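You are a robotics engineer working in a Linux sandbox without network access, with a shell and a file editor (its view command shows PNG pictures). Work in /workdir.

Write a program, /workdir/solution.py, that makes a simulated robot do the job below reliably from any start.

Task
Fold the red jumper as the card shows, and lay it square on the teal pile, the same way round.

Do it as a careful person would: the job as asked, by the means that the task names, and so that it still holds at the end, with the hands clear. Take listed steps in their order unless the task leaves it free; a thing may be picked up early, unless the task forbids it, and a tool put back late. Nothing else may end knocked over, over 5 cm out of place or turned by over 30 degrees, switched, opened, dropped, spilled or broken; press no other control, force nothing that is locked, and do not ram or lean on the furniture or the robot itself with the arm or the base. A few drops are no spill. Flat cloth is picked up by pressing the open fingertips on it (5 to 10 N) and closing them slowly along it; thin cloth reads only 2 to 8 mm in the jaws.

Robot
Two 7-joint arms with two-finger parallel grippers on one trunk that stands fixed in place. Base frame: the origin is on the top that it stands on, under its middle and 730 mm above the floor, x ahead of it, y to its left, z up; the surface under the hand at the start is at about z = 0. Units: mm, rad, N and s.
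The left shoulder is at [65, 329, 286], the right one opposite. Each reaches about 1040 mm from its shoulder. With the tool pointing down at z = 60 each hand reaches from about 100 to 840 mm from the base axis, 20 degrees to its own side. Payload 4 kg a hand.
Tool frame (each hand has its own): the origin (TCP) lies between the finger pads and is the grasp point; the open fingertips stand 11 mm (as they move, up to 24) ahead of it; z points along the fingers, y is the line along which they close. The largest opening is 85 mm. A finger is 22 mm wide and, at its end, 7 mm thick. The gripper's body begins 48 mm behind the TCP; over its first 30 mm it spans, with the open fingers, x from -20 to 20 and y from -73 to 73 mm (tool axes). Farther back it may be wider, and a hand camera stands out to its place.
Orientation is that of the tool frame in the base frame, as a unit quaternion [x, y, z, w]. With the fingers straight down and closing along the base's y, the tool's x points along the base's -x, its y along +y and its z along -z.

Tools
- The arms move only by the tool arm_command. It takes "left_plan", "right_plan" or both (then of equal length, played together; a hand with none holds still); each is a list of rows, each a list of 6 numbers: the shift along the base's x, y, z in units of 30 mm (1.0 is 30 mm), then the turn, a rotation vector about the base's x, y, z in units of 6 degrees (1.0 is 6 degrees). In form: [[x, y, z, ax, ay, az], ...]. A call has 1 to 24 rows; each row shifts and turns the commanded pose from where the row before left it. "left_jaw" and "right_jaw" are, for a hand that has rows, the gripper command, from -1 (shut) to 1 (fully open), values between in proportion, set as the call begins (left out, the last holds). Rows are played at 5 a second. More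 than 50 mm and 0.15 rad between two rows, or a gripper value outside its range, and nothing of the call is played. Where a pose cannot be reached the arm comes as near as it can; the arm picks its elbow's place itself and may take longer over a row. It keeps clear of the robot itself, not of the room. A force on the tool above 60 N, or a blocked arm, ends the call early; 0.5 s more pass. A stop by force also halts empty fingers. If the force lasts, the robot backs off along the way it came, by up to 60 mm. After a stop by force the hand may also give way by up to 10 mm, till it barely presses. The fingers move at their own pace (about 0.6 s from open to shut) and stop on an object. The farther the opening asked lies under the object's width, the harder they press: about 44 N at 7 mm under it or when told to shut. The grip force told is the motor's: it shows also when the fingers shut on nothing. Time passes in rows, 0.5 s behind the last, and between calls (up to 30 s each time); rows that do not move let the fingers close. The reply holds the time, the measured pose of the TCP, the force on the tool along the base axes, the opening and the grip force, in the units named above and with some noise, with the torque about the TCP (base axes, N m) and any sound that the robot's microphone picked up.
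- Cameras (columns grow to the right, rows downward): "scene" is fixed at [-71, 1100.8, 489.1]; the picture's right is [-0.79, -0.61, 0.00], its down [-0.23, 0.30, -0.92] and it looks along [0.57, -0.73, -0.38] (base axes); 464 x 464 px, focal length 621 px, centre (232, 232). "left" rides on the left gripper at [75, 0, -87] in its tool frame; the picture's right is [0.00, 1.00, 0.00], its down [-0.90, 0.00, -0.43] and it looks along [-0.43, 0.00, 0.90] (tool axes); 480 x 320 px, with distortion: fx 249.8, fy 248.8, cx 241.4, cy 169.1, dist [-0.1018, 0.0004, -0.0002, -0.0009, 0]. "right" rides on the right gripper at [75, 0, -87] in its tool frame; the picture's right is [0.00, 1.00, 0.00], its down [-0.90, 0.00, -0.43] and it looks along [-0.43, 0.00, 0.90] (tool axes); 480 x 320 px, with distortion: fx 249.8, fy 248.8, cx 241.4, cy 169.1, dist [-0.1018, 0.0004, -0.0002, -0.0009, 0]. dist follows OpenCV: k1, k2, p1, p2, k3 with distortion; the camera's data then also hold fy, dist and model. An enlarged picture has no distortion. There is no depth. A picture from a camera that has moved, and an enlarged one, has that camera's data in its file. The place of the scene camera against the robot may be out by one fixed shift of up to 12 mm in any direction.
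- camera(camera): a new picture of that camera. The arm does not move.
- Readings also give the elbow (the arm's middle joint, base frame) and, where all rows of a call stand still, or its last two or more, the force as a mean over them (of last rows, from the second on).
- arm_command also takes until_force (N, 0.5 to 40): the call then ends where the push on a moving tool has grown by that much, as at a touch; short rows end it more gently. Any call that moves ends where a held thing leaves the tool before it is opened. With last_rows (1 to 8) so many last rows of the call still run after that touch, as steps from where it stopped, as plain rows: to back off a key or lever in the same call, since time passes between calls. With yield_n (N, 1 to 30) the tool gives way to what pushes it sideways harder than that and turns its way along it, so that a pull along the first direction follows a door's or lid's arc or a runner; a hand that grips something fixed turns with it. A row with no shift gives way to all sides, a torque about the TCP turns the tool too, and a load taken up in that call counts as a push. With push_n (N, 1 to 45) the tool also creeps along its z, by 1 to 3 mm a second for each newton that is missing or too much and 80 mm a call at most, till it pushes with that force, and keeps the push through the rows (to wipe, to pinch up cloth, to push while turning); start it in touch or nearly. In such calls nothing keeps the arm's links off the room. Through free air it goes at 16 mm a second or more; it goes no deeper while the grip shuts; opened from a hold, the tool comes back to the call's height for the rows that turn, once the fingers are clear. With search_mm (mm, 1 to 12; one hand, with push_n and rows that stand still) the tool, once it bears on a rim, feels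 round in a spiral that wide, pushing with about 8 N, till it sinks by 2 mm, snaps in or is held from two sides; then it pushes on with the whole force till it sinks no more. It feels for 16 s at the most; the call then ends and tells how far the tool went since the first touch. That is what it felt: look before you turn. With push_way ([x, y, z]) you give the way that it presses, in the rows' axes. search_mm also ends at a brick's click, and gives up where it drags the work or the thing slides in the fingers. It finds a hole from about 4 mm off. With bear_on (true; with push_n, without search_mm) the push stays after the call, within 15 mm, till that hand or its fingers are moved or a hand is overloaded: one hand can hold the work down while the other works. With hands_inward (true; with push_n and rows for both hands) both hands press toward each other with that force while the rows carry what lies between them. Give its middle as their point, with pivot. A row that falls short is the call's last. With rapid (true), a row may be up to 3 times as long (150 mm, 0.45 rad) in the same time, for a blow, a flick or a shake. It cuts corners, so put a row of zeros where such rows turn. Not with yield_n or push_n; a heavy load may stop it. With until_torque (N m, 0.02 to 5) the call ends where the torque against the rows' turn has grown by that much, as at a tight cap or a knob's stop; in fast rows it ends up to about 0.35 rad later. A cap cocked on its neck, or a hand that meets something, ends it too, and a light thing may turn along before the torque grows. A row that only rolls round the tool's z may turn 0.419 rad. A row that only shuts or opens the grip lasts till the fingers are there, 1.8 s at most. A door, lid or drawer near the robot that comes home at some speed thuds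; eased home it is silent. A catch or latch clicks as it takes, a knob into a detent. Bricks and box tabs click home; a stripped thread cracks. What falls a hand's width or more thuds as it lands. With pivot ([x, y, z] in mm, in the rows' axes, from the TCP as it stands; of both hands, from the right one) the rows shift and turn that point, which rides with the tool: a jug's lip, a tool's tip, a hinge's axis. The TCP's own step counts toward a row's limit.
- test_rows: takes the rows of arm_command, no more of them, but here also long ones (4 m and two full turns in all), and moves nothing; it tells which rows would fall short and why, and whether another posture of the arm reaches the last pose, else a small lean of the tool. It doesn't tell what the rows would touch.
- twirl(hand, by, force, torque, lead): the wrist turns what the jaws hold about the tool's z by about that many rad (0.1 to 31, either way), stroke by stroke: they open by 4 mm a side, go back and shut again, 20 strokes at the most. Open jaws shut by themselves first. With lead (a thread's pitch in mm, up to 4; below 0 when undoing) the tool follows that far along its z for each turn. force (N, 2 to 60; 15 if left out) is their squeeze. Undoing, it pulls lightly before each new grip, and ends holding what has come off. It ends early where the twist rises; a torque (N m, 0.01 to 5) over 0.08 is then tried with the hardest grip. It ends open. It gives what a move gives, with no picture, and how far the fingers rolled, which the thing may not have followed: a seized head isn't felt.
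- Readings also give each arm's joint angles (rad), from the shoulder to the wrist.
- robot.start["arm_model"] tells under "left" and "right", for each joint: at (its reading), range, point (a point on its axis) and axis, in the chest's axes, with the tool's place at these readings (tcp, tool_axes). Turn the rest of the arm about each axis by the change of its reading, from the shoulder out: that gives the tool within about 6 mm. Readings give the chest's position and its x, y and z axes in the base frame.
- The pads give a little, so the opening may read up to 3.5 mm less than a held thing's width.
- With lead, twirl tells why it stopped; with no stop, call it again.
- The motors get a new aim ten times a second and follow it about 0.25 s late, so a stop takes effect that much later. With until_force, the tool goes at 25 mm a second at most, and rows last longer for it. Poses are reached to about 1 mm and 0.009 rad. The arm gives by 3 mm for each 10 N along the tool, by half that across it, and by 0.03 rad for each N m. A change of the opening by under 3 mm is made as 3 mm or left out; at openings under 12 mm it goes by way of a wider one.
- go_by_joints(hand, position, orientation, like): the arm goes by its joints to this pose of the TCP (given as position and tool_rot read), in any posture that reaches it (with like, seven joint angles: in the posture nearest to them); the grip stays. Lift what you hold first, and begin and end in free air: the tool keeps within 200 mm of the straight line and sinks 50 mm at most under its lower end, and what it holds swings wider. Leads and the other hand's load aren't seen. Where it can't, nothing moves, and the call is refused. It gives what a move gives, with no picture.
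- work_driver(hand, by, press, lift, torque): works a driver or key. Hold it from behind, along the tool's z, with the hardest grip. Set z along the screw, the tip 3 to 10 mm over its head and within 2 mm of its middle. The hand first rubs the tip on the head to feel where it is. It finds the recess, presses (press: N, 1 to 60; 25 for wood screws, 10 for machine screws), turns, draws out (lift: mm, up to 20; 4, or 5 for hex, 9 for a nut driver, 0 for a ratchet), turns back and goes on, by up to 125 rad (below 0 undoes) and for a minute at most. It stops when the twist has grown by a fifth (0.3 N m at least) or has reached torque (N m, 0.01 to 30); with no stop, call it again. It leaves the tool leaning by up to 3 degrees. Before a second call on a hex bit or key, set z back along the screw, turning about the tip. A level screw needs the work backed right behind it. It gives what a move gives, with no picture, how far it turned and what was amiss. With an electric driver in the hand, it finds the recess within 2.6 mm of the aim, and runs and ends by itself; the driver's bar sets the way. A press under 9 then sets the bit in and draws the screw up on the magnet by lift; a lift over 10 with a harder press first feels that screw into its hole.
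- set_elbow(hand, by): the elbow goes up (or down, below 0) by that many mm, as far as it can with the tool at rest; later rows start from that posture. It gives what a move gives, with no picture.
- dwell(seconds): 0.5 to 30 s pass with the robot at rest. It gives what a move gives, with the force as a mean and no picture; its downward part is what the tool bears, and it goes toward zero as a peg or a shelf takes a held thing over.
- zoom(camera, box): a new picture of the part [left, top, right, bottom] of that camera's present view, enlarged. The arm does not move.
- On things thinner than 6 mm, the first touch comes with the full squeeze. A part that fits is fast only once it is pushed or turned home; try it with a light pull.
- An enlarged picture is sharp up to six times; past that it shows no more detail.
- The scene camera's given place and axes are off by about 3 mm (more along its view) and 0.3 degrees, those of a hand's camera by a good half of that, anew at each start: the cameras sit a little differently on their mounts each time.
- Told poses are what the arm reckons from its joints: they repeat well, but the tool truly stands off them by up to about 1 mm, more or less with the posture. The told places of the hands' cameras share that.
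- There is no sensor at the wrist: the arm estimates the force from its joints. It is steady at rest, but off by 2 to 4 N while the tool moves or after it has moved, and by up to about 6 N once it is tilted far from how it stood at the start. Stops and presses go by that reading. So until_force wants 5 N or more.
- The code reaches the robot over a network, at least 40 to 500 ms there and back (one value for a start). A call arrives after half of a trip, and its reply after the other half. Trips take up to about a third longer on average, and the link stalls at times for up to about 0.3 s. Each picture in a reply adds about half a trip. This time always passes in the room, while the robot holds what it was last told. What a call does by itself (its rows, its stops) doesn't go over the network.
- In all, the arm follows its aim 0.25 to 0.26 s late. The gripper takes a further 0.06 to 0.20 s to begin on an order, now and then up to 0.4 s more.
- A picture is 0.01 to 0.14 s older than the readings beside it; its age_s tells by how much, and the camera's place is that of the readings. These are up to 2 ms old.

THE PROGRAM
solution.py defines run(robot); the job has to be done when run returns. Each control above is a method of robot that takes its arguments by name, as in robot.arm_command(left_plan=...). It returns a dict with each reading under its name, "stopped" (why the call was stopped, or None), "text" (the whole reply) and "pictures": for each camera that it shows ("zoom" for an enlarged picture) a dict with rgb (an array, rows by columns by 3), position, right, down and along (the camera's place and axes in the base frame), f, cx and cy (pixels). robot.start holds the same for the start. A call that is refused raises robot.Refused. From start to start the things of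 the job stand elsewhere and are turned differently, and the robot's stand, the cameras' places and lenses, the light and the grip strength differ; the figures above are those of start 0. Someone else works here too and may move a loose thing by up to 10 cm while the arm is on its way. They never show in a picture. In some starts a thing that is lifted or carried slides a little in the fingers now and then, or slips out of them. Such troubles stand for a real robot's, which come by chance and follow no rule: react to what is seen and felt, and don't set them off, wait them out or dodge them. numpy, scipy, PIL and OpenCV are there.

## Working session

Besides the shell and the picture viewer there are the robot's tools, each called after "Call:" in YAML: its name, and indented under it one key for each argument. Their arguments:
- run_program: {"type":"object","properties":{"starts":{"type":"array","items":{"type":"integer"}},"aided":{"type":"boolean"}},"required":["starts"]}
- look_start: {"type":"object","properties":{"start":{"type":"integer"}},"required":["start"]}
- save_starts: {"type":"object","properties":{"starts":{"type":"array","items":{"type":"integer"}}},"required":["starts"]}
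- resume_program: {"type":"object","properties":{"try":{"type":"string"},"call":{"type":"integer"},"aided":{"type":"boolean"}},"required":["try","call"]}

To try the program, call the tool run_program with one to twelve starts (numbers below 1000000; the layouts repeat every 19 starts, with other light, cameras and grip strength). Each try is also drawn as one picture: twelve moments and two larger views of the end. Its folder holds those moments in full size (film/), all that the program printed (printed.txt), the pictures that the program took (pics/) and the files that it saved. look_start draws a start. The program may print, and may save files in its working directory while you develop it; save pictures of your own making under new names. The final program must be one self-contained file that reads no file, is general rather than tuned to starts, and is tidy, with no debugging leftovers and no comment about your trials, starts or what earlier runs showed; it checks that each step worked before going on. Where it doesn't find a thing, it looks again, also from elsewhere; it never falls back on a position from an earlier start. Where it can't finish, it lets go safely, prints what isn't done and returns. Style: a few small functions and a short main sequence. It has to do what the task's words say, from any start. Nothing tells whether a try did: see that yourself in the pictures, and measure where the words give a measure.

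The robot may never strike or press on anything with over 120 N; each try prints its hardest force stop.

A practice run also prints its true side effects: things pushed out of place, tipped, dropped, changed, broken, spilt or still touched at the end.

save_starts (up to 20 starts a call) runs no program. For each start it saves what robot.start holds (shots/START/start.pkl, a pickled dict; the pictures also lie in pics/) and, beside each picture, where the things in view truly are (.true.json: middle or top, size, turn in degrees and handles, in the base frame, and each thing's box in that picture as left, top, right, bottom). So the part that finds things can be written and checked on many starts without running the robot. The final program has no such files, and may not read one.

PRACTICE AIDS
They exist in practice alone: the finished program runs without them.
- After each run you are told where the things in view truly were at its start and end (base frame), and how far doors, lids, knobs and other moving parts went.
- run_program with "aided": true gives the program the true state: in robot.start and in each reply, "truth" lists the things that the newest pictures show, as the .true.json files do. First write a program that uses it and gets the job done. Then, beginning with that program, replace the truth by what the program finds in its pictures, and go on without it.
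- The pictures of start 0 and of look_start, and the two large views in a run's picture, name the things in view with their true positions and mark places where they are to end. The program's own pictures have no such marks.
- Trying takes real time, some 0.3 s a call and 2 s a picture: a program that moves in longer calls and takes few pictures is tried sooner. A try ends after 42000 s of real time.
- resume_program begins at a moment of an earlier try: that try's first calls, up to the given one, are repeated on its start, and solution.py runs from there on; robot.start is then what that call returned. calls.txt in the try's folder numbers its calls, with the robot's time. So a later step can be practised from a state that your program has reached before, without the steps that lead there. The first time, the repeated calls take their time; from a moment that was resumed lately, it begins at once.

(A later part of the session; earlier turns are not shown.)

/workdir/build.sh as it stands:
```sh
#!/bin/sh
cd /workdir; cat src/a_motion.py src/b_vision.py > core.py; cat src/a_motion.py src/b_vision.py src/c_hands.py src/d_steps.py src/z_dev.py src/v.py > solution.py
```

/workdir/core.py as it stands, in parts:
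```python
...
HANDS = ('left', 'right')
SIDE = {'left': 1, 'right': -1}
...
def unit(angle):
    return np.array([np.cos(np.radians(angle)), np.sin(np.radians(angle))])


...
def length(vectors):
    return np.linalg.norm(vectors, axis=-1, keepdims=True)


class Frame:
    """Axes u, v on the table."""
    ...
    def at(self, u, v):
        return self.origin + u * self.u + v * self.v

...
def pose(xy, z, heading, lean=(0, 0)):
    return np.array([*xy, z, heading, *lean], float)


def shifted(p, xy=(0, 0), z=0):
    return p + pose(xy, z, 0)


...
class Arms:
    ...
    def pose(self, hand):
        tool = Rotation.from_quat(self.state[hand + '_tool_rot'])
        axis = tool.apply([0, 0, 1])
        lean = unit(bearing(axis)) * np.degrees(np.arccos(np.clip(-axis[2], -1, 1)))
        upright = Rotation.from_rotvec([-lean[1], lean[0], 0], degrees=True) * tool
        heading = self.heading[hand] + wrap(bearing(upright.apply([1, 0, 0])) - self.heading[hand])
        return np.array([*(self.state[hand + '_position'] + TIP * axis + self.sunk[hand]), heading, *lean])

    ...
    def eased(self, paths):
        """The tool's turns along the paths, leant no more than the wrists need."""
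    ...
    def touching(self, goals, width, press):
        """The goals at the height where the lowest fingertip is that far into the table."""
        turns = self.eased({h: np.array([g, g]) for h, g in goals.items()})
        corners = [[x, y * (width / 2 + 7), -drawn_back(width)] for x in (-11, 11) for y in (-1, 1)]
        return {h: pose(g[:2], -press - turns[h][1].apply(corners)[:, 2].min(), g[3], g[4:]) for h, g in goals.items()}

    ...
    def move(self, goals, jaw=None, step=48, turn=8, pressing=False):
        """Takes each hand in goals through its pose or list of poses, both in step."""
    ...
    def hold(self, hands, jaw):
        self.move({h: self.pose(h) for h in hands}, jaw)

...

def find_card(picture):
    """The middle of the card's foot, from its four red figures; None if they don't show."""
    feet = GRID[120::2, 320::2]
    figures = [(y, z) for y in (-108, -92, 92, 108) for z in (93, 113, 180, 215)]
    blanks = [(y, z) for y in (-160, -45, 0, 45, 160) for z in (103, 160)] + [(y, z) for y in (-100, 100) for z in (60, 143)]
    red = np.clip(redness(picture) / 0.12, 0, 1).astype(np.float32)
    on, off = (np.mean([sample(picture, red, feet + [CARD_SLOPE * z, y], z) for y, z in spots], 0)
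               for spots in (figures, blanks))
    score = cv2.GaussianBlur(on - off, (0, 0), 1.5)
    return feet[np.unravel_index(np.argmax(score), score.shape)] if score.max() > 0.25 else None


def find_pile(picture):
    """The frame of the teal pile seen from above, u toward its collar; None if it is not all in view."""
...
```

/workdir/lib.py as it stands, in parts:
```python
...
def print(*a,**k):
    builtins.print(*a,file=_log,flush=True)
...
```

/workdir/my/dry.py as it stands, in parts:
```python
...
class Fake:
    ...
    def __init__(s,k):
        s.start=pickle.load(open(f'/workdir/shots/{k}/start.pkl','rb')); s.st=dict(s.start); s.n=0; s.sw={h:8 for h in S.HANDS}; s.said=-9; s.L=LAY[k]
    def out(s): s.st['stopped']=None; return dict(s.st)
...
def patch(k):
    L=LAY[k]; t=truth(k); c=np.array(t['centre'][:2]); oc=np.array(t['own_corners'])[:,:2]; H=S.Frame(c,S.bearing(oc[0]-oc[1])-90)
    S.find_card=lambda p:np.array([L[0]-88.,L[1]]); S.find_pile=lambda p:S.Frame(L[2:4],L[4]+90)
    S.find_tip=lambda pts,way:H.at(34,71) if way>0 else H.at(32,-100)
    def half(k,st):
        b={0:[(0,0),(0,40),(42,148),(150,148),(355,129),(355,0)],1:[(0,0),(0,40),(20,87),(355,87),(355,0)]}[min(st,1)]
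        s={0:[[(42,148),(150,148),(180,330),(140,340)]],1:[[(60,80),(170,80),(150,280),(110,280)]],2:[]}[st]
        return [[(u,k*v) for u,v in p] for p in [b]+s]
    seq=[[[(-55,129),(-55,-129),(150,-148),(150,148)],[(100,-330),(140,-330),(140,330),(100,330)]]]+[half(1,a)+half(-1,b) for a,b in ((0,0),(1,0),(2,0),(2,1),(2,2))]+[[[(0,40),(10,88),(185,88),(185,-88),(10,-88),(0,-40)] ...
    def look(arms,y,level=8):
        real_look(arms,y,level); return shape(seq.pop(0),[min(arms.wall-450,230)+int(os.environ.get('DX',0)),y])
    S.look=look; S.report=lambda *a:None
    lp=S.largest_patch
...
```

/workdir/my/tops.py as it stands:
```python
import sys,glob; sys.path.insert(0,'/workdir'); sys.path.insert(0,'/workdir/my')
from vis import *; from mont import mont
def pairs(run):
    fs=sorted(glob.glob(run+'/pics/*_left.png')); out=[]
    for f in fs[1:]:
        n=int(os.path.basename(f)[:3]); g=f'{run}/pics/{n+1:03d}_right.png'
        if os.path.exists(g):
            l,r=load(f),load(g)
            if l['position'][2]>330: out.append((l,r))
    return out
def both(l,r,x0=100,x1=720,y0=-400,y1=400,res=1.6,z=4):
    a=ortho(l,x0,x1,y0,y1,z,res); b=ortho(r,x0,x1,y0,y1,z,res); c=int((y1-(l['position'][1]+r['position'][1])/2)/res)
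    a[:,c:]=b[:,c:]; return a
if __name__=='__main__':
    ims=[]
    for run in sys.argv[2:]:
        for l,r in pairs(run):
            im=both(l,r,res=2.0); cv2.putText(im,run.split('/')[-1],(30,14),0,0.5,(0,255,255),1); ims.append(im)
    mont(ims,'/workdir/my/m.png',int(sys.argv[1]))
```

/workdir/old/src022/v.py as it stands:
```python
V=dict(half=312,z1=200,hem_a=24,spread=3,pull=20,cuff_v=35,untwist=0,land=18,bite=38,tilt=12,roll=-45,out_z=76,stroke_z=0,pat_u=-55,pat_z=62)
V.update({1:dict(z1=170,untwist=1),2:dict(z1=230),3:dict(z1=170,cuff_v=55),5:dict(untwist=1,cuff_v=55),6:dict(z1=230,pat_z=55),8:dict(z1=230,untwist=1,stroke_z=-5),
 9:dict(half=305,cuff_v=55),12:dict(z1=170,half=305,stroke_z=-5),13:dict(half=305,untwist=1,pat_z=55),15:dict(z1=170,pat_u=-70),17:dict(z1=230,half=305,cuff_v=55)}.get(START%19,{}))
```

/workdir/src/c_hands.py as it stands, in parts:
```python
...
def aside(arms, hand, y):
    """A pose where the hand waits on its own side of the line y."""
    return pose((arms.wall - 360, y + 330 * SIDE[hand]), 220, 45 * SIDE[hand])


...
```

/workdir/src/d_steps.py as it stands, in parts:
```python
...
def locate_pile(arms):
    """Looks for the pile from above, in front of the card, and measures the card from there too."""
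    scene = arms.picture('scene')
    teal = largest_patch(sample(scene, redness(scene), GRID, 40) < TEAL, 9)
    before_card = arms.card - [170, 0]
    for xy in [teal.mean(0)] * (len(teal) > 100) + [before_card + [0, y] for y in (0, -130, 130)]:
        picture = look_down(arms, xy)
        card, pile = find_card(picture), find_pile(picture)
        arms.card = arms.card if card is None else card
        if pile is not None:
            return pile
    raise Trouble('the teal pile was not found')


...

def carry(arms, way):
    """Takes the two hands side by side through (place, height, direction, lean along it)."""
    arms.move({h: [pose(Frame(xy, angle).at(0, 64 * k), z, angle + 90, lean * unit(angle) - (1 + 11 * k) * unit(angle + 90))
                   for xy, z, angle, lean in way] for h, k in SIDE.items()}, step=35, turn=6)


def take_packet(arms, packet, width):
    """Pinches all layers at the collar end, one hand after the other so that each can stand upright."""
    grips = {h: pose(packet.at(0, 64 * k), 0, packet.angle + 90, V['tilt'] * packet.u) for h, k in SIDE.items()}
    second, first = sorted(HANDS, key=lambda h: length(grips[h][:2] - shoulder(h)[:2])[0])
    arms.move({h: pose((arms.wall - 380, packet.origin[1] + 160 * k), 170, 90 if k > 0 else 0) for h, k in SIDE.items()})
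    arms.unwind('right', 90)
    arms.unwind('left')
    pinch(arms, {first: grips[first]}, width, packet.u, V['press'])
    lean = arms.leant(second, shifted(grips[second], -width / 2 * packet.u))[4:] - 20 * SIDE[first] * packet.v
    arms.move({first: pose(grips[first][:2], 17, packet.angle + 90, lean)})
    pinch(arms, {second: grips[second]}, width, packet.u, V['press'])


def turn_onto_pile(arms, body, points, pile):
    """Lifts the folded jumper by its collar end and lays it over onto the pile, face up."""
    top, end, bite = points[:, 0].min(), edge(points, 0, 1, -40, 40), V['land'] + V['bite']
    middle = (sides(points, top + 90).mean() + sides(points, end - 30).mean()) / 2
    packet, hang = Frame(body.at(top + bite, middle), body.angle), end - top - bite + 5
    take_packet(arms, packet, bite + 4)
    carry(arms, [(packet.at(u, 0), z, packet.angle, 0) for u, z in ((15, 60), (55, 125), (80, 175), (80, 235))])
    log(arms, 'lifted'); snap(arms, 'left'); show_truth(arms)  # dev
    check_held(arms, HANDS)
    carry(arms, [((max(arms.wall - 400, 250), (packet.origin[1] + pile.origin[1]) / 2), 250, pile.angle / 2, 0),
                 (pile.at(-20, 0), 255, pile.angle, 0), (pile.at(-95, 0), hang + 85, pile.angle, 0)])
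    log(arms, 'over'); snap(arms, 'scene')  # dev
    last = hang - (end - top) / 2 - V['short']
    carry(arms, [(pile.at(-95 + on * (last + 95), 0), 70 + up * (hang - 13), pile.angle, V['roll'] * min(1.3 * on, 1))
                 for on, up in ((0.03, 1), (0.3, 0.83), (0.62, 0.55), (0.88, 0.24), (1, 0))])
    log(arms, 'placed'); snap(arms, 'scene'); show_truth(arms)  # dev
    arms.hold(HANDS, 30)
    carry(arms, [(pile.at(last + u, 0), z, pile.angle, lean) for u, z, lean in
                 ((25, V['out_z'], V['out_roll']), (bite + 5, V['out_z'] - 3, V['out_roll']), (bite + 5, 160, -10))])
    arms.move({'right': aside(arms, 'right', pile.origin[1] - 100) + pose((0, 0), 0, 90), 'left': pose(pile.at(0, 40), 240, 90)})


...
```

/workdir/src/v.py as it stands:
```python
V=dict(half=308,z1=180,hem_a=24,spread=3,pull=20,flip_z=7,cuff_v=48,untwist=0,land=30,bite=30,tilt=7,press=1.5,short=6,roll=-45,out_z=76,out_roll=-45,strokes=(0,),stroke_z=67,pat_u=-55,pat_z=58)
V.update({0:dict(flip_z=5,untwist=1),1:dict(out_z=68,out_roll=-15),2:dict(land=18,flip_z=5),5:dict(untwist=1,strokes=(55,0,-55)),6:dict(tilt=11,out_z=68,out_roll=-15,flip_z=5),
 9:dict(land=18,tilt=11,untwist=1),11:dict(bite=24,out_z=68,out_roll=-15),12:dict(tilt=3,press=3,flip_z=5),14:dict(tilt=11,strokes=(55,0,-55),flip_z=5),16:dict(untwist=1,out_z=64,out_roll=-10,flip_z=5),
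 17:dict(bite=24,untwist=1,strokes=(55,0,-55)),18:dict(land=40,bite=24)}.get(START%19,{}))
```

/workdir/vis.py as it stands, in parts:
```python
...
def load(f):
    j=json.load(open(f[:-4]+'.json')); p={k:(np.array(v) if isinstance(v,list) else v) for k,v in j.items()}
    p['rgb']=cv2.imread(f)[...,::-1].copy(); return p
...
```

View /workdir/my/m.png

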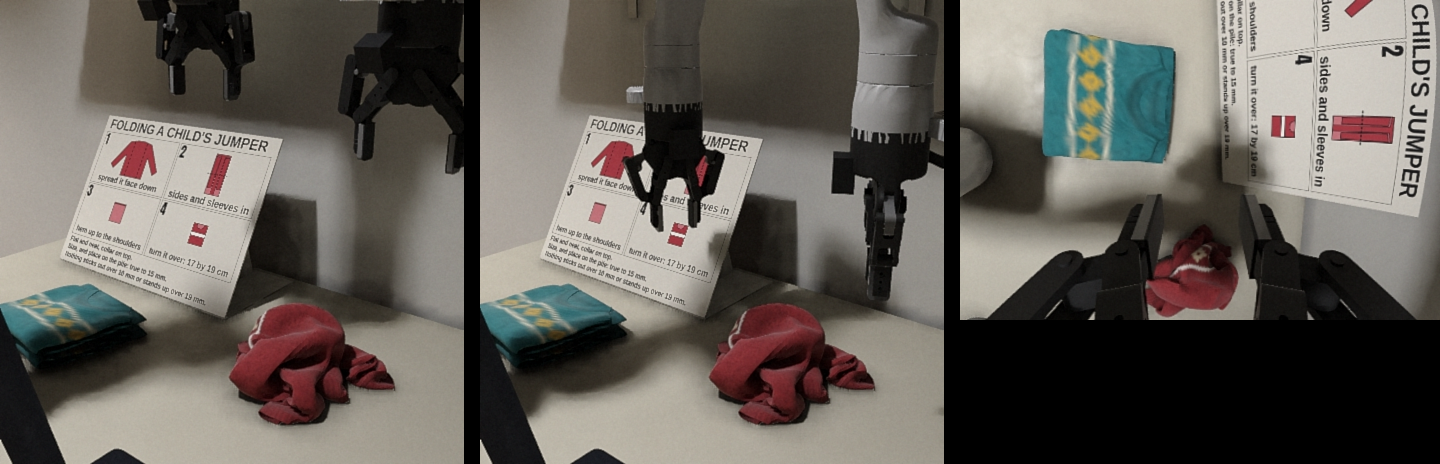

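```bash
cd /workdir && cat > my/ed.py <<'E'
A,B,C,D,Z='src/a_motion.py','src/b_vision.py','src/c_hands.py','src/d_steps.py','src/z_dev.py'
def sub(f,a,b):
    s=open(f).read(); assert s.count(a)==1,(f,a,s.count(a)); open(f,'w').write(s.replace(a,b))
def between(f,a,b,new):
    s=open(f).read(); assert s.count(a)==1 and s.count(b)==1,(s.count(a),s.count(b)); open(f,'w').write(s[:s.index(a)]+new+s[s.index(b):])
E
python3 - <<'E'
import sys; sys.path.insert(0,'my')
from ed import *
sub(B,"def find_card(picture):","def find_card(picture, near=None):")
sub(B,'''    score = cv2.GaussianBlur(on - off, (0, 0), 1.5)
''','''    score = cv2.GaussianBlur(on - off, (0, 0), 1.5)
    if near is not None:
        score[length(feet - near)[..., 0] > 80] = 0
''')
sub(D,"card, pile = find_card(picture), find_pile(picture)","card, pile = find_card(picture, arms.card), find_pile(picture)")
between(D,"def carry(arms","def take_packet",'''def carry(arms, way, jaw=0):
    """Takes the two hands side by side through (place, height of the lowest fingertip, direction, lean along it)."""
    goals = [arms.touching({h: pose(Frame(xy, angle).at(0, 64 * k), 0, angle + 90, lean * unit(angle) - (1 + 11 * k) * unit(angle + 90))
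                            for h, k in SIDE.items()}, jaw, -z) for xy, z, angle, lean in way]
    arms.move({h: [goal[h] for goal in goals] for h in HANDS}, jaw, step=35, turn=6)


''')
sub(A,'''        turns = self.eased({h: np.array([g, g]) for h, g in goals.items()})
''','''        turns = self.eased({h: np.array([shifted(g, z=-press - g[2])] * 2) for h, g in goals.items()})
''')
sub(D,"70 + up * (hang - 13), pile.angle, V['roll']","63 + up * (hang - 8), pile.angle, V['roll']")
between(D,"    arms.hold(HANDS, 30)\n","    arms.move({'right': aside(arms, 'right', pile","""    carry(arms, [(pile.at(last, 0), 59, pile.angle, V['roll'])], 28)
    carry(arms, [(pile.at(last + u, 0), z, pile.angle, lean) for u, z, lean in
                 ((25, V['out_z'], V['out_roll']), (bite + 5, V['out_z'] - 2, V['out_roll']), (bite + 5, 150, -10))], 28)
""")
s=open('src/v.py').read().replace("out_z=76","out_z=60").replace("out_z=68,out_roll=-15","out_z=63,out_roll=-15").replace("out_z=64,out_roll=-10","out_z=60,out_roll=-8"); open('src/v.py','w').write(s)
sub('my/dry.py',"S.find_card=lambda p:","S.find_card=lambda p,n=None:")
sub('my/dry.py',"s.sw={h:8","s.sw={h:0")
E
./build.sh && cat src/v.py && python3 my/dry.py 1 2>&1 | grep -E "lifted|over|placed|rows|Error|Trace" | cut -c1-220; python3 - <<'E'
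import sys,glob; sys.path.insert(0,'/workdir'); sys.path.insert(0,'/workdir/my')
from tops import load
import core as S
for d in sorted(glob.glob('runs/02[1-3]_start*')):
    fs=sorted(glob.glob(d+'/pics/*_scene.png')); c=S.find_card(load(fs[1]))
    l=[S.find_card(load(f),c-[30,0]) for f in sorted(glob.glob(d+'/pics/*_left.png'))[1:2]]
    print(d,c,l, None if l[0] is None else c-l[0])
E
```

```text
V=dict(half=308,z1=180,hem_a=24,spread=3,pull=20,flip_z=7,cuff_v=48,untwist=0,land=30,bite=30,tilt=7,press=1.5,short=6,roll=-45,out_z=60,out_roll=-45,strokes=(0,),stroke_z=67,pat_u=-55,pat_z=58)
V.update({0:dict(flip_z=5,untwist=1),1:dict(out_z=63,out_roll=-15),2:dict(land=18,flip_z=5),5:dict(untwist=1,strokes=(55,0,-55)),6:dict(tilt=11,out_z=63,out_roll=-15,flip_z=5),
 9:dict(land=18,tilt=11,untwist=1),11:dict(bite=24,out_z=63,out_roll=-15),12:dict(tilt=3,press=3,flip_z=5),14:dict(tilt=11,strokes=(55,0,-55),flip_z=5),16:dict(untwist=1,out_z=60,out_roll=-8,flip_z=5),
 17:dict(bite=24,untwist=1,strokes=(55,0,-55)),18:dict(land=40,bite=24)}.get(START%19,{}))
[lifted] t=0.0 real=9 l:[364, 88, 237, 90, 0, -12] F[0, 0, 0] w7 sw0 r:[364, -40, 237, 90, 0, 10] F[0, 0, 0] w7 sw0
[over] t=0.0 real=10 l:[222, 645, 225, 126, 7, -10] F[0, 0, 0] w7 sw0 r:[297, 541, 231, 124, 4, 39] F[0, 0, 0] w7 sw0
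[placed] t=0.0 real=10 l:[329, 723, 69, 126, -26, -31] F[0, 0, 0] w7 sw0 r:[405, 620, 74, 98, 12, 61] F[0, 0, 0] w7 sw0
rows 720
runs/021_start19 [468. 608.] [array([468., 600.])] [0. 8.]
runs/021_start21 [480. 284.] [array([464., 308.])] [ 16. -24.]
runs/021_start24 [488. 292.] [array([468., 320.])] [ 20. -28.]
runs/021_start25 [528. 300.] [array([528., 320.])] [  0. -20.]
runs/021_start26 [384. 456.] [array([372., 472.])] [ 12. -16.]
runs/021_start28 [544. 684.] [array([524., 700.])] [ 20. -16.]
runs/021_start29 [440. 664.] [array([416., 664.])] [24.  0.]
runs/021_start31 [500. 380.] [array([468., 340.])] [32. 40.]
runs/021_start40 [492. 280.] [array([464., 312.])] [ 28. -32.]
runs/021_start44 [544. 304.] [array([528., 324.])] [ 16. -20.]
runs/021_start47 [540. 688.] [array([520., 700.])] [ 20. -12.]
runs/021_start55 [548. 608.] [array([520., 620.])] [ 28. -12.]
runs/022_start399 [468. 596.] [array([476., 600.])] [-8. -4.]
runs/022_start400 [536. 676.] [array([520., 664.])] [16. 12.]
runs/022_start401 [508. 236.] [array([468., 308.])] [ 40. -72.]
runs/022_start402 [524. 396.] [array([516., 408.])] [  8. -12.]
runs/022_start404 [484. 296.] [array([468., 316.])] [ 16. -20.]
runs/022_start405 [528. 304.] [array([528., 320.])] [  0. -16.]
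runs/022_start407 [568. 468.] [array([524., 412.])] [44. 56.]
runs/022_start408 [544. 696.] [array([520., 700.])] [24. -4.]
runs/022_start411 [488. 336.] [array([468., 340.])] [20. -4.]
runs/022_start412 [540. 700.] [array([520., 680.])] [20. 20.]
runs/022_start414 [520. 440.] [array([516., 440.])] [4. 0.]
runs/022_start416 [528. 600.] [array([520., 616.])] [  8. -16.]
runs/023_start19 [468. 608.] [array([468., 600.])] [0. 8.]
runs/023_start20 [532. 692.] [array([520., 664.])] [12. 28.]
runs/023_start21 [480. 284.] [array([464., 308.])] [ 16. -24.]
runs/023_start24 [488. 292.] [array([468., 320.])] [ 20. -28.]
runs/023_start25 [528. 300.] [array([528., 320.])] [  0. -20.]
runs/023_start28 [544. 684.] [array([524., 700.])] [ 20. -16.]
runs/023_start30 [528. 340.] [array([520., 360.])] [  8. -20.]
runs/023_start31 [500. 380.] [array([468., 340.])] [32. 40.]
runs/023_start33 [492. 696.] [array([476., 664.])] [16. 32.]
runs/023_start35 [520. 416.] [array([516., 424.])] [ 4. -8.]
runs/023_start36 [532. 604.] [array([524., 616.])] [  8. -12.]
runs/023_start37 [500. 472.] [array([476., 452.])] [24. 20.]
```

```bash
cd /workdir && sed -i 's/\[..., 0\] > 80\] = 0/[..., 0] > 115] = 0/' src/b_vision.py && ./build.sh && Q=1 python3 my/dry.py 5 | grep -E "rows|Error|Trace"; cp -r src old/src024
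```

```text
rows 712
```

Call:
run_program:
  starts: [418,419,420,423,424,427,429,430,432,434,435,436]
  aided: true

```text
start 418: the program ran to its end; ended at 298 s after 145 calls; force stops 0; side effects: none; picture: runs/024_start418/film.png
truly, at the start (base frame, mm): red jumper middle [374.0, 121.0, 24.0], its own corners (two of the hem, then the upper outer ends) [[390.0, 217.0, 5.0], [460.0, 32.0, 3.0], [397.0, 77.0, 9.0], [319.0, 117.0, 3.0]], the middle of its top edge [440.0, 143.0, 1.0], 20% lying open; folded teal jumper middle [288.0, 611.0, 38.0], turned -74.0 degrees
truly, at the end (base frame, mm): red jumper middle [260.0, 611.0, 66.0], its own corners (two of the hem, then the upper outer ends) [[329.0, 577.0, 59.0], [258.0, 613.0, 65.0], [327.0, 606.0, 58.0], [282.0, 644.0, 58.0]], the middle of its top edge [340.0, 645.0, 55.0], 22% lying open; folded teal jumper middle [288.0, 611.0, 38.0], turned -74.0 degrees; folded teal jumper middle [289.0, 633.0, 13.0], turned -77.0 degrees; folding card middle [558.0, 605.0, 133.0], turned -88.0 degrees

start 419: the program ran to its end; ended at 311 s after 144 calls; force stops 0; side effects: none; picture: runs/024_start419/film.png
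truly, at the start (base frame, mm): red jumper middle [493.0, 283.0, 24.0], its own corners (two of the hem, then the upper outer ends) [[519.0, 377.0, 5.0], [569.0, 186.0, 3.0], [512.0, 237.0, 9.0], [439.0, 285.0, 3.0]], the middle of its top edge [561.0, 298.0, 1.0], 20% lying open; folded teal jumper middle [336.0, 649.0, 38.0], turned -54.0 degrees; folding card middle [610.0, 670.0, 133.0], turned -90.0 degrees; folded teal jumper middle [338.0, 664.0, 13.0], turned -56.0 degrees
truly, at the end (base frame, mm): red jumper middle [323.0, 644.0, 67.0], its own corners (two of the hem, then the upper outer ends) [[336.0, 633.0, 57.0], [302.0, 637.0, 69.0], [377.0, 683.0, 59.0], [330.0, 708.0, 61.0]], the middle of its top edge [398.0, 716.0, 56.0], 20% lying open; folded teal jumper middle [336.0, 649.0, 38.0], turned -54.0 degrees; folded teal jumper middle [338.0, 664.0, 13.0], turned -56.0 degrees; folding card middle [610.0, 670.0, 133.0], turned -90.0 degrees

start 420: the program ran to its end; ended at 287 s after 142 calls; force stops 0; side effects: none; picture: runs/024_start420/film.png
truly, at the start (base frame, mm): red jumper middle [384.0, -31.0, 24.0], its own corners (two of the hem, then the upper outer ends) [[404.0, 64.0, 5.0], [466.0, -124.0, 3.0], [405.0, -76.0, 9.0], [329.0, -33.0, 3.0]], the middle of its top edge [451.0, -12.0, 1.0], 20% lying open; folding card middle [554.0, 309.0, 133.0], turned -90.0 degrees; folded teal jumper middle [273.0, 418.0, 38.0], turned -115.0 degrees
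truly, at the end (base frame, mm): red jumper middle [250.0, 433.0, 66.0], its own corners (two of the hem, then the upper outer ends) [[299.0, 367.0, 57.0], [226.0, 447.0, 71.0], [278.0, 399.0, 63.0], [294.0, 448.0, 61.0]], the middle of its top edge [326.0, 397.0, 59.0], 22% lying open; folded teal jumper middle [273.0, 418.0, 38.0], turned -115.0 degrees; folded teal jumper middle [277.0, 422.0, 13.0], turned -118.0 degrees; folding card middle [554.0, 309.0, 133.0], turned -90.0 degrees

start 423: the program ran to its end; ended at 354 s after 157 calls; force stops 0; side effects: none; picture: runs/024_start423/film.png
truly, at the start (base frame, mm): red jumper middle [423.0, -104.0, 24.0], its own corners (two of the hem, then the upper outer ends) [[455.0, -12.0, 5.0], [494.0, -206.0, 3.0], [439.0, -151.0, 9.0], [369.0, -99.0, 3.0]], the middle of its top edge [492.0, -93.0, 1.0], 20% lying open; folding card middle [557.0, 318.0, 133.0], turned -89.0 degrees; folded teal jumper middle [288.0, 343.0, 38.0], turned -71.0 degrees; folded teal jumper middle [289.0, 363.0, 13.0], turned -74.0 degrees
truly, at the end (base frame, mm): red jumper middle [274.0, 339.0, 66.0], its own corners (two of the hem, then the upper outer ends) [[317.0, 315.0, 60.0], [246.0, 329.0, 76.0], [335.0, 301.0, 66.0], [303.0, 354.0, 58.0]], the middle of its top edge [364.0, 383.0, 53.0], 20% lying open; folded teal jumper middle [290.0, 343.0, 38.0], turned -71.0 degrees; folded teal jumper middle [290.0, 363.0, 13.0], turned -73.0 degrees; folding card middle [557.0, 318.0, 133.0], turned -89.0 degrees

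start 424: the program ran to its end; ended at 300 s after 147 calls; force stops 0; side effects: none; picture: runs/024_start424/film.png
truly, at the start (base frame, mm): red jumper middle [479.0, -91.0, 24.0], its own corners (two of the hem, then the upper outer ends) [[520.0, -2.0, 5.0], [540.0, -199.0, 3.0], [491.0, -139.0, 9.0], [426.0, -80.0, 3.0]], the middle of its top edge [549.0, -87.0, 1.0], 20% lying open; folded teal jumper middle [331.0, 268.0, 38.0], turned -66.0 degrees; folding card middle [614.0, 325.0, 133.0], turned -89.0 degrees; folded teal jumper middle [331.0, 287.0, 13.0], turned -69.0 degrees
truly, at the end (base frame, mm): red jumper middle [303.0, 270.0, 66.0], its own corners (two of the hem, then the upper outer ends) [[340.0, 235.0, 64.0], [274.0, 265.0, 68.0], [345.0, 277.0, 56.0], [340.0, 320.0, 62.0]], the middle of its top edge [388.0, 302.0, 57.0], 24% lying open; folded teal jumper middle [331.0, 268.0, 38.0], turned -66.0 degrees; folded teal jumper middle [331.0, 287.0, 13.0], turned -69.0 degrees; folding card middle [614.0, 325.0, 133.0], turned -89.0 degrees

start 427: the program ran to its end; ended at 355 s after 146 calls; force stops 0; side effects: none; picture: runs/024_start427/film.png
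truly, at the start (base frame, mm): red jumper middle [459.0, 272.0, 24.0], its own corners (two of the hem, then the upper outer ends) [[469.0, 369.0, 5.0], [550.0, 189.0, 3.0], [485.0, 230.0, 9.0], [404.0, 265.0, 3.0]], the middle of its top edge [524.0, 298.0, 1.0], 20% lying open; folded teal jumper middle [330.0, 678.0, 38.0], turned -81.0 degrees; folded teal jumper middle [333.0, 694.0, 13.0], turned -84.0 degrees; folding card middle [610.0, 702.0, 133.0], turned -90.0 degrees
truly, at the end (base frame, mm): red jumper middle [309.0, 680.0, 67.0], its own corners (two of the hem, then the upper outer ends) [[307.0, 647.0, 68.0], [286.0, 764.0, 64.0], [361.0, 626.0, 67.0], [360.0, 707.0, 58.0]], the middle of its top edge [401.0, 683.0, 57.0], 20% lying open; folded teal jumper middle [331.0, 678.0, 38.0], turned -81.0 degrees; folded teal jumper middle [333.0, 694.0, 13.0], turned -84.0 degrees; folding card middle [610.0, 702.0, 133.0], turned -90.0 degrees

start 429: the program ran to its end; ended at 309 s after 143 calls; force stops 0; side effects: none; picture: runs/024_start429/film.png
truly, at the start (base frame, mm): red jumper middle [429.0, -15.0, 24.0], its own corners (two of the hem, then the upper outer ends) [[421.0, 82.0, 5.0], [534.0, -80.0, 3.0], [462.0, -51.0, 9.0], [377.0, -32.0, 3.0]], the middle of its top edge [488.0, 23.0, 1.0], 20% lying open; folded teal jumper middle [336.0, 388.0, 38.0], turned -93.0 degrees; folding card middle [607.0, 362.0, 133.0], turned -89.0 degrees; folded teal jumper middle [345.0, 395.0, 13.0], turned -95.0 degrees
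truly, at the end (base frame, mm): red jumper middle [304.0, 400.0, 67.0], its own corners (two of the hem, then the upper outer ends) [[345.0, 388.0, 57.0], [286.0, 399.0, 62.0], [350.0, 380.0, 60.0], [348.0, 424.0, 58.0]], the middle of its top edge [405.0, 392.0, 57.0], 21% lying open; folded teal jumper middle [336.0, 388.0, 38.0], turned -93.0 degrees; folded teal jumper middle [345.0, 395.0, 13.0], turned -95.0 degrees; folding card middle [607.0, 362.0, 133.0], turned -89.0 degrees

start 430: the program ran to its end; ended at 320 s after 144 calls; force stops 0; side effects: none; picture: runs/024_start430/film.png
truly, at the start (base frame, mm): red jumper middle [394.0, -89.0, 24.0], its own corners (two of the hem, then the upper outer ends) [[406.0, 8.0, 5.0], [483.0, -174.0, 3.0], [419.0, -131.0, 9.0], [339.0, -95.0, 3.0]], the middle of its top edge [459.0, -64.0, 1.0], 20% lying open; folding card middle [555.0, 345.0, 133.0], turned -90.0 degrees
truly, at the end (base frame, mm): red jumper middle [245.0, 410.0, 67.0], its own corners (two of the hem, then the upper outer ends) [[236.0, 381.0, 61.0], [204.0, 413.0, 65.0], [294.0, 357.0, 60.0], [305.0, 430.0, 63.0]], the middle of its top edge [340.0, 380.0, 56.0], 20% lying open; folded teal jumper middle [272.0, 388.0, 38.0], turned -111.0 degrees; folded teal jumper middle [276.0, 392.0, 13.0], turned -114.0 degrees; folding card middle [555.0, 345.0, 133.0], turned -90.0 degrees

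start 432: the program ran to its end; ended at 350 s after 156 calls; force stops 0; side effects: none; picture: runs/024_start432/film.png
truly, at the start (base frame, mm): red jumper middle [441.0, 191.0, 24.0], its own corners (two of the hem, then the upper outer ends) [[473.0, 283.0, 5.0], [511.0, 89.0, 3.0], [457.0, 144.0, 9.0], [387.0, 196.0, 3.0]], the middle of its top edge [510.0, 201.0, 1.0], 20% lying open; folded teal jumper middle [278.0, 641.0, 38.0], turned -123.0 degrees; folding card middle [561.0, 670.0, 133.0], turned -88.0 degrees; folded teal jumper middle [285.0, 643.0, 13.0], turned -125.0 degrees
truly, at the end (base frame, mm): red jumper middle [263.0, 647.0, 67.0], its own corners (two of the hem, then the upper outer ends) [[262.0, 589.0, 57.0], [234.0, 663.0, 70.0], [317.0, 608.0, 56.0], [325.0, 665.0, 67.0]], the middle of its top edge [362.0, 605.0, 53.0], 20% lying open; folded teal jumper middle [278.0, 641.0, 38.0], turned -123.0 degrees; folded teal jumper middle [285.0, 643.0, 13.0], turned -125.0 degrees; folding card middle [564.0, 671.0, 133.0], turned -88.0 degrees

start 434: the program ran to its end; ended at 343 s after 159 calls; force stops 0; side effects: none; picture: runs/024_start434/film.png
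truly, at the start (base frame, mm): red jumper middle [496.0, 22.0, 24.0], its own corners (two of the hem, then the upper outer ends) [[505.0, 119.0, 5.0], [588.0, -60.0, 3.0], [522.0, -19.0, 9.0], [442.0, 15.0, 3.0]], the middle of its top edge [560.0, 49.0, 1.0], 20% lying open; folding card middle [605.0, 427.0, 133.0], turned -89.0 degrees; folded teal jumper middle [323.0, 444.0, 38.0], turned -90.0 degrees; folded teal jumper middle [330.0, 452.0, 13.0], turned -92.0 degrees
truly, at the end (base frame, mm): red jumper middle [299.0, 460.0, 66.0], its own corners (two of the hem, then the upper outer ends) [[255.0, 435.0, 59.0], [289.0, 496.0, 62.0], [360.0, 422.0, 56.0], [336.0, 478.0, 56.0]], the middle of its top edge [418.0, 468.0, 52.0], 24% lying open; folded teal jumper middle [323.0, 444.0, 38.0], turned -90.0 degrees; folded teal jumper middle [330.0, 452.0, 13.0], turned -92.0 degrees; folding card middle [605.0, 427.0, 133.0], turned -89.0 degrees

start 435: the program ran to its end; ended at 376 s after 158 calls; force stops 0; side effects: none; picture: runs/024_start435/film.png
truly, at the start (base frame, mm): red jumper middle [502.0, 233.0, 24.0], its own corners (two of the hem, then the upper outer ends) [[504.0, 331.0, 5.0], [601.0, 158.0, 3.0], [532.0, 194.0, 9.0], [449.0, 221.0, 3.0]], the middle of its top edge [564.0, 265.0, 1.0], 20% lying open; folding card middle [609.0, 620.0, 133.0], turned -90.0 degrees; folded teal jumper middle [328.0, 685.0, 38.0], turned -115.0 degrees; folded teal jumper middle [332.0, 688.0, 13.0], turned -118.0 degrees
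truly, at the end (base frame, mm): red jumper middle [311.0, 675.0, 67.0], its own corners (two of the hem, then the upper outer ends) [[261.0, 615.0, 58.0], [282.0, 700.0, 62.0], [376.0, 646.0, 55.0], [365.0, 715.0, 67.0]], the middle of its top edge [415.0, 661.0, 53.0], 21% lying open; folded teal jumper middle [328.0, 685.0, 38.0], turned -115.0 degrees; folded teal jumper middle [332.0, 688.0, 13.0], turned -118.0 degrees; folding card middle [609.0, 620.0, 133.0], turned -90.0 degrees

start 436: the program ran to its end; ended at 298 s after 143 calls; force stops 0; side effects: none; picture: runs/024_start436/film.png
truly, at the start (base frame, mm): red jumper middle [409.0, 68.0, 24.0], its own corners (two of the hem, then the upper outer ends) [[436.0, 162.0, 5.0], [484.0, -30.0, 3.0], [427.0, 22.0, 9.0], [355.0, 71.0, 3.0]], the middle of its top edge [478.0, 82.0, 1.0], 20% lying open; folded teal jumper middle [285.0, 397.0, 38.0], turned -97.0 degrees; folded teal jumper middle [292.0, 403.0, 13.0], turned -100.0 degrees
truly, at the end (base frame, mm): red jumper middle [244.0, 404.0, 65.0], its own corners (two of the hem, then the upper outer ends) [[216.0, 362.0, 71.0], [216.0, 415.0, 68.0], [309.0, 375.0, 57.0], [294.0, 441.0, 65.0]], the middle of its top edge [347.0, 397.0, 55.0], 22% lying open; folded teal jumper middle [285.0, 397.0, 38.0], turned -97.0 degrees; folded teal jumper middle [292.0, 403.0, 13.0], turned -100.0 degrees; folding card middle [563.0, 459.0, 133.0], turned -89.0 degrees
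```

```bash
cd /workdir; for d in runs/024_start*; do echo "== $d"; grep -E "TROUBLE|REFUSED|Trouble" $d/log.txt | cut -c1-160; grep -E "fault" $d/log.txt | tail -1; grep -E "^\[(shut|lifted|placed)" $d/log.txt | tail -3 | cut -c1-150; grep -E "RESULT|corners" $d/log.txt | grep -v truth | sed -n '1p;2p;5p;6p' | cut -c1-150; done; python3 my/final.py 2 024 "418 419 420 423 424 427"
```

```text
== runs/024_start418
    fold_hem fault -35 30:80/-60 55:92/-70 100:94/-72 160:96/-80 ends 5 195
[shut] t=251.8 real=2912 l:[331, 50, 17, 92, 7, -20] F[1, 1, 0] w5.2 sw10 r:[338, -75, 5, 92, 8, 1] F[1, -1, 13] w6.8 sw0
[lifted] t=255.3 real=3078 l:[410, 53, 238, 93, 6, -12] F[-1, 0, -2] w5.2 sw12 r:[414, -76, 238, 92, 6, 9] F[-1, 0, 0] w6.4 sw10
[placed] t=264.7 real=3440 l:[302, 686, 71, 105, -40, -24] F[0, 0, 2] w4.8 sw-16 r:[334, 563, 72, 85, -11, 49] F[0, -2, 2] w6.0 sw44
RESULT u -91 82 v -76 82 box [-93.9 -86.6] [87.9 86.2] neck [61.  13.3] z55.0 top 99.0 cz 68.0 pile 286.0 615.0 16
    corners [[-97.0, 83.0], [-73.0, -96.0], [93.0, -75.0], [65.0, 83.0]]
RESULT u -94 81 v -76 84 box [-95.2 -87.2] [87.1 86.7] neck [60.3 14.5] z55.0 top 92.0 cz 66.0 pile 286.0 615.0 16
    corners [[-98.0, 83.0], [-83.0, -89.0], [93.0, -75.0], [68.0, 83.0]]
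== runs/024_start419
   TROUBLE arm_command stopped in row 2 (left hand): the held thing left the tool; the commanded pose is now the measured one [] [([261.6, 661.8, 145.1], [-0.74
    fold_hem fault -32 30:77/-81 55:80/-84 100:70/-84 160:81/-87 ends -7 185
[shut] t=257.1 real=3123 l:[303, 102, 6, 92, 8, 0] F[0, 0, 16] w6.8 sw-4 r:[304, -25, 18, 92, 6, 20] F[1, 2, 0] w7.2 sw8
[lifted] t=260.4 real=3273 l:[379, 106, 238, 91, 0, -11] F[-1, 0, 0] w6.4 sw4 r:[383, -22, 237, 91, 0, 10] F[0, 1, 0] w7.2 sw16
[placed] t=270.4 real=3688 l:[320, 724, 69, 126, -26, -32] F[1, -3, 1] w6.4 sw-26 r:[397, 621, 73, 99, 11, 61] F[-1, 2, -5] w7.2 sw38
RESULT u -74 85 v -81 78 box [-75.5 -85.1] [93.6 80.5] neck [85.9  2.3] z71.0 top 102.0 cz 69.0 pile 332.0 653.0 37
    corners [[-77.0, 71.0], [-62.0, -94.0], [96.0, -74.0], [74.0, 72.0]]
RESULT u -77 87 v -81 76 box [-78.1 -85.8] [94.  77.6] neck [91.1 10.9] z56.0 top 100.0 cz 67.0 pile 332.0 653.0 37
    corners [[-77.0, 70.0], [-64.0, -94.0], [97.0, -75.0], [76.0, 73.0]]
== runs/024_start420
   TROUBLE arm_command stopped in row 2 (left hand): the held thing left the tool; the commanded pose is now the measured one [] [([249.6, 488.2, 148.0], [0.035
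   TROUBLE arm_command stopped in row 2 (left hand): the held thing left the tool; the commanded pose is now the measured one [] [([206.5, 397.4, 147.9], [0.278
    fold_hem fault -41 30:79/-83 55:80/-85 100:74/-84 160:80/-84 ends -6 178
[shut] t=236.1 real=2698 l:[287, -94, 17, 90, 7, -35] F[0, 0, 0] w4.0 sw20 r:[290, -222, 7, 90, 7, -11] F[0, 1, 17] w5.2 sw-4
[lifted] t=240.3 real=2879 l:[367, -94, 236, 90, 0, -12] F[1, -1, 1] w4.0 sw6 r:[368, -223, 237, 91, -1, 10] F[-1, -2, -1] w5.2 sw10
[placed] t=249.2 real=3226 l:[341, 460, 69, 64, -37, 8] F[-3, 0, 2] w4.3 sw-20 r:[286, 344, 69, 65, -37, 29] F[1, -3, 2] w5.2 sw58
RESULT u -91 84 v -75 80 box [-93.4 -87.1] [84.5 81.4] neck [58.1  1.4] z62.0 top 103.0 cz 69.0 pile 275.0 421.0 -25
    corners [[-85.0, -87.0], [87.0, -71.0], [83.0, 77.0], [-95.0, 76.0]]
RESULT u -93 85 v -76 79 box [-94.7 -85.1] [85.6 81.3] neck [56.7 -0.3] z59.0 top 93.0 cz 66.0 pile 275.0 421.0 -25
    corners [[-86.0, -87.0], [88.0, -72.0], [84.0, 78.0], [-96.0, 75.0]]
== runs/024_start423
   TROUBLE arm_command stopped in row 2 (left hand): the held thing left the tool; the commanded pose is now the measured one [] [([253.9, 282.1, 147.8], [2.121
    fold_hem fault -33 30:73/-78 55:78/-83 100:84/-83 160:88/-83 ends -6 186
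[shut] t=279.5 real=3225 l:[249, -72, 16, 89, 6, -36] F[0, 0, -1] w7.9 sw22 r:[250, -200, 8, 90, 7, -13] F[-4, -1, 19] w4.8 sw0
[lifted] t=284.0 real=3443 l:[330, -73, 237, 90, 0, -12] F[1, -1, -1] w7.9 sw0 r:[330, -201, 237, 90, 0, 10] F[0, 1, -2] w4.3 sw6
[placed] t=294.3 real=3888 l:[296, 416, 70, 109, -38, -26] F[-1, 0, 0] w7.9 sw-22 r:[338, 296, 70, 103, -31, 12] F[3, 1, 1] w4.3 sw56
RESULT u -87 75 v -77 81 box [-88.6 -80.3] [80.1 90.3] neck [66.7  8.7] z63.0 top 103.0 cz 70.0 pile 286.0 345.0 19
    corners [[-81.0, 89.0], [-87.0, -83.0], [85.0, -66.0], [62.0, 74.0]]
RESULT u -79 84 v -75 83 box [-80.3 -82.3] [91.  88.4] neck [86.4 10.6] z53.0 top 91.0 cz 66.0 pile 286.0 345.0 19
    corners [[-78.0, 87.0], [-76.0, -85.0], [91.0, -75.0], [94.0, 53.0]]
== runs/024_start424
   TROUBLE arm_command stopped in row 2 (left hand): the held thing left the tool; the commanded pose is now the measured one [] [([261.8, 298.6, 147.9], [-0.04
    fold_hem fault -35 30:85/-84 55:87/-88 100:86/-93 160:93/-98 ends -1 189
[shut] t=250.0 real=2825 l:[351, -124, 17, 91, 11, -34] F[0, -2, 2] w6.5 sw14 r:[357, -252, 4, 91, 10, 0] F[1, 0, 10] w7.2 sw-4
[lifted] t=253.7 real=2980 l:[431, -124, 237, 91, 0, -12] F[-1, -2, 0] w6.1 sw12 r:[433, -251, 237, 91, 0, 10] F[0, -1, -1] w6.5 sw16
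[placed] t=262.8 real=3350 l:[333, 346, 71, 114, -36, -29] F[0, -1, -2] w5.3 sw-12 r:[384, 230, 69, 109, -30, 7] F[-1, 0, 0] w6.5 sw46
RESULT u -84 82 v -81 90 box [-89.  -91.3] [83.1 93.1] neck [64.7  0.5] z57.0 top 98.0 cz 68.0 pile 328.0 274.0 24
    corners [[-89.0, 88.0], [-76.0, -96.0], [78.0, -84.0], [74.0, 89.0]]
RESULT u -87 83 v -80 92 box [-90.  -88.9] [83.5 94.7] neck [66.  1.] z57.0 top 92.0 cz 66.0 pile 328.0 274.0 24
    corners [[-93.0, 87.0], [-82.0, -96.0], [77.0, -85.0], [74.0, 91.0]]
== runs/024_start427
   TROUBLE arm_command stopped in row 2 (left hand): the held thing left the tool; the commanded pose is now the measured one [] [([267.5, 722.2, 147.2], [-0.99
    fold_hem fault -28 30:80/-81 55:80/-83 100:88/-83 160:85/-84 ends -14 183
[shut] t=292.8 real=3330 l:[291, 147, 6, 90, 12, 2] F[-1, 1, 18] w4.0 sw-8 r:[289, 20, 17, 90, 11, 25] F[2, 0, 1] w5.2 sw0
[lifted] t=297.4 real=3520 l:[370, 149, 237, 89, 0, -12] F[0, -1, 0] w3.1 sw6 r:[369, 19, 236, 90, 0, 10] F[1, 0, -1] w5.2 sw20
[placed] t=308.4 real=3922 l:[361, 754, 69, 98, -37, -14] F[1, -2, -1] w2.9 sw-14 r:[383, 628, 75, 70, 6, 64] F[-1, 0, 3] w4.8 sw52
RESULT u -86 73 v -69 86 box [-99.5 -86.6] [90.3 94.6] neck [ 69.8 -11.8] z59.0 top 100.0 cz 69.0 pile 326.0 683.0 10
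    corners [[-95.0, 73.0], [-57.0, -93.0], [98.0, -63.0], [66.0, 79.0]]
RESULT u -82 76 v -68 86 box [-91. -83.] [90.6 95.9] neck [ 73.8 -12.4] z57.0 top 95.0 cz 67.0 pile 326.0 683.0 10
    corners [[-89.0, 75.0], [-60.0, -91.0], [99.0, -63.0], [69.0, 84.0]]
== runs/024_start429
    fold_hem fault -35 30:82/-77 55:89/-82 100:91/-80 160:90/-78 ends -0 190
[shut] t=254.0 real=2963 l:[319, -44, 17, 90, 7, -20] F[1, 1, -1] w3.6 sw10 r:[323, -171, 6, 91, 8, 0] F[2, 0, 18] w6.5 sw-2
[lifted] t=258.0 real=3134 l:[399, -45, 237, 90, 0, -12] F[0, -2, 0] w3.6 sw10 r:[401, -172, 236, 91, 0, 10] F[1, 1, -1] w4.3 sw10
[placed] t=268.0 real=3531 l:[378, 454, 70, 89, -36, -12] F[2, 1, 2] w3.6 sw-8 r:[374, 327, 71, 82, -33, 24] F[0, 3, 0] w4.0 sw44
RESULT u -91 73 v -71 85 box [-95.3 -76. ] [74.5 89.8] neck [66.5  2.7] z58.0 top 99.0 cz 69.0 pile 336.0 391.0 -2
    corners [[-99.0, 87.0], [-90.0, -74.0], [61.0, -72.0], [72.0, 75.0]]
RESULT u -93 75 v -69 84 box [-97.  -74.1] [77.3 89.8] neck [68.5  2.8] z57.0 top 92.0 cz 67.0 pile 336.0 391.0 -2
    corners [[-95.0, 92.0], [-83.0, -80.0], [63.0, -72.0], [72.0, 77.0]]
== runs/024_start430
   TROUBLE arm_command stopped in row 2 (left hand): the held thing left the tool; the commanded pose is now the measured one [] [([239.1, 457.9, 147.0], [0.173
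   TROUBLE arm_command stopped in row 2 (left hand): the held thing left the tool; the commanded pose is now the measured one [] [([203.6, 366.2, 148.3], [0.442
    fold_hem fault -30 30:84/-85 55:87/-87 100:76/-85 160:87/-87 ends -4 191
[shut] t=264.8 real=2991 l:[283, -21, 17, 93, 4, -19] F[0, -2, 1] w7.3 sw10 r:[291, -149, 6, 94, 3, 0] F[-4, -4, 28] w6.6 sw2
[lifted] t=268.1 real=3139 l:[363, -17, 237, 94, 1, -12] F[-1, 0, 0] w7.3 sw4 r:[372, -144, 238, 94, 0, 10] F[0, 0, 2] w6.3 sw8
[placed] t=278.0 real=3553 l:[323, 443, 69, 68, -38, 6] F[-2, -1, 2] w7.3 sw-16 r:[277, 324, 68, 69, -38, 26] F[2, 0, 4] w6.3 sw48
RESULT u -91 66 v -72 83 box [-92.4 -77.4] [72.5 89.8] neck [67.3  9.5] z57.0 top 101.0 cz 70.0 pile 270.0 396.0 -21
    corners [[-91.0, -77.0], [67.0, -69.0], [71.0, 69.0], [-88.0, 87.0]]
RESULT u -92 67 v -75 85 box [-92.6 -79.8] [72.5 87. ] neck [71.1 10.9] z56.0 top 93.0 cz 67.0 pile 270.0 396.0 -21
    corners [[-83.0, -83.0], [68.0, -69.0], [74.0, 71.0], [-88.0, 87.0]]
== runs/024_start432
    fold_hem fault -27 30:75/-78 55:81/-81 100:70/-84 160:84/-85 ends -4 194
[shut] t=272.3 real=3046 l:[307, 106, 6, 91, 12, 0] F[1, 1, 17] w5.9 sw-8 r:[308, -23, 17, 91, 10, 20] F[1, 0, 0] w7.3 sw2
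[lifted] t=275.9 real=3241 l:[385, 109, 238, 91, 0, -12] F[1, 0, 0] w5.6 sw4 r:[388, -20, 237, 91, 1, 10] F[1, -1, 0] w7.3 sw16
[placed] t=286.8 real=3727 l:[344, 681, 69, 57, -34, 15] F[-1, 0, 0] w5.2 sw-18 r:[276, 573, 73, 49, -19, 50] F[1, 0, -1] w6.6 sw48
RESULT u -91 73 v -75 70 box [-99.3 -95.2] [79.4 72.4] neck [57.7 -1.5] z75.0 top 100.0 cz 69.0 pile 281.0 646.0 -32
    corners [[-81.0, -101.0], [72.0, -69.0], [65.0, 72.0], [-104.0, 61.0]]
RESULT u -80 84 v -80 68 box [-89.4 -92.9] [101.6  72.8] neck [90.5  8.2] z53.0 top 98.0 cz 67.0 pile 281.0 646.0 -32
    corners [[-64.0, -101.0], [88.0, -80.0], [71.0, 75.0], [-93.0, 60.0]]
== runs/024_start434
   TROUBLE arm_command stopped in row 2 (left hand): the held thing left the tool; the commanded pose is now the measured one [] [([270.6, 492.4, 147.1], [-0.34
    fold_hem fault -33 30:65/-91 55:73/-101 100:71/-112 160:82/-114 ends 0 193
[shut] t=289.6 real=3411 l:[324, -2, 17, 92, 7, -19] F[-1, 1, 1] w6.7 sw10 r:[332, -128, 5, 92, 8, 0] F[0, 0, 16] w5.9 sw0
[lifted] t=293.4 real=3564 l:[405, 1, 236, 92, 0, -12] F[0, 0, 0] w6.3 sw10 r:[409, -127, 237, 92, -1, 9] F[-1, 1, 0] w5.5 sw12
[placed] t=303.1 real=3914 l:[355, 513, 70, 93, -39, -14] F[0, -1, 4] w6.3 sw-8 r:[358, 385, 72, 83, -29, 29] F[0, 2, 0] w5.5 sw44
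RESULT u -81 77 v -93 95 box [ -81.8 -101. ] [ 80.3 100.2] neck [80.4 10.2] z61.0 top 100.0 cz 69.0 pile 323.0 448.0 2
    corners [[-83.0, 100.0], [-68.0, -96.0], [79.0, -90.0], [54.0, 91.0]]
RESULT u -81 85 v -91 95 box [ -81.9 -101. ] [90.5 98.7] neck [95.6 16.7] z52.0 top 93.0 cz 66.0 pile 323.0 448.0 2
    corners [[-81.0, 99.0], [-67.0, -95.0], [79.0, -91.0], [63.0, 85.0]]
== runs/024_start435
    fold_hem fault -31 30:62/-80 55:74/-84 100:75/-88 160:79/-92 ends -2 192
[shut] t=292.8 real=3481 l:[344, 55, 16, 90, 6, -20] F[-1, 1, 0] w4.1 sw14 r:[347, -72, 4, 90, 8, 1] F[0, 1, 10] w4.9 sw0
[lifted] t=296.3 real=3623 l:[424, 54, 239, 90, 1, -12] F[-1, 0, 0] w3.5 sw14 r:[425, -74, 238, 90, 0, 9] F[0, 1, 0] w4.3 sw12
[placed] t=310.6 real=4130 l:[390, 724, 68, 66, -37, 7] F[0, 0, -1] w3.5 sw4 r:[340, 605, 73, 49, -7, 60] F[-2, 0, 0] w4.3 sw50
RESULT u -81 75 v -87 68 box [ -97.6 -114.8] [84.8 74.8] neck [71.1  6.4] z58.0 top 108.0 cz 71.0 pile 328.0 680.0 -23
    corners [[-44.0, -118.0], [83.0, -59.0], [64.0, 70.0], [-102.0, 40.0]]
RESULT u -75 83 v -87 68 box [ -91.3 -114.8] [107.6  77.2] neck [87.3 16.7] z53.0 top 102.0 cz 67.0 pile 328.0 680.0 -23
    corners [[-93.0, 39.0], [-32.0, -119.0], [115.0, -42.0], [63.0, 76.0]]
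== runs/024_start436
    fold_hem fault -20 30:70/-83 55:90/-86 100:94/-87 160:103/-92 ends -1 204
[shut] t=245.0 real=2931 l:[335, -12, 18, 92, 7, -20] F[-1, -2, -2] w5.3 sw10 r:[343, -138, 6, 92, 8, 1] F[-2, -1, 18] w8.4 sw0
[lifted] t=248.6 real=3077 l:[415, -7, 238, 93, 6, -12] F[1, -2, -1] w5.3 sw8 r:[420, -136, 239, 92, 6, 10] F[-1, 0, -3] w6.5 sw8
[placed] t=258.2 real=3426 l:[325, 461, 69, 85, -37, -8] F[2, 0, 0] w4.9 sw-10 r:[311, 335, 70, 82, -39, 20] F[-2, -2, -1] w6.5 sw46
RESULT u -97 60 v -83 92 box [ -98.7 -100.9] [66.5 99.4] neck [65.6  2.1] z55.0 top 95.0 cz 68.0 pile 282.0 402.0 -6
    corners [[-93.0, 94.0], [-89.0, -98.0], [60.0, -74.0], [38.0, 88.0]]
RESULT u -99 60 v -82 92 box [-100.1  -99.3] [66.7 99.4] neck [65.6  2.1] z55.0 top 88.0 cz 65.0 pile 282.0 402.0 -6
    corners [[-96.0, 94.0], [-90.0, -99.0], [61.0, -76.0], [38.0, 88.0]]
```

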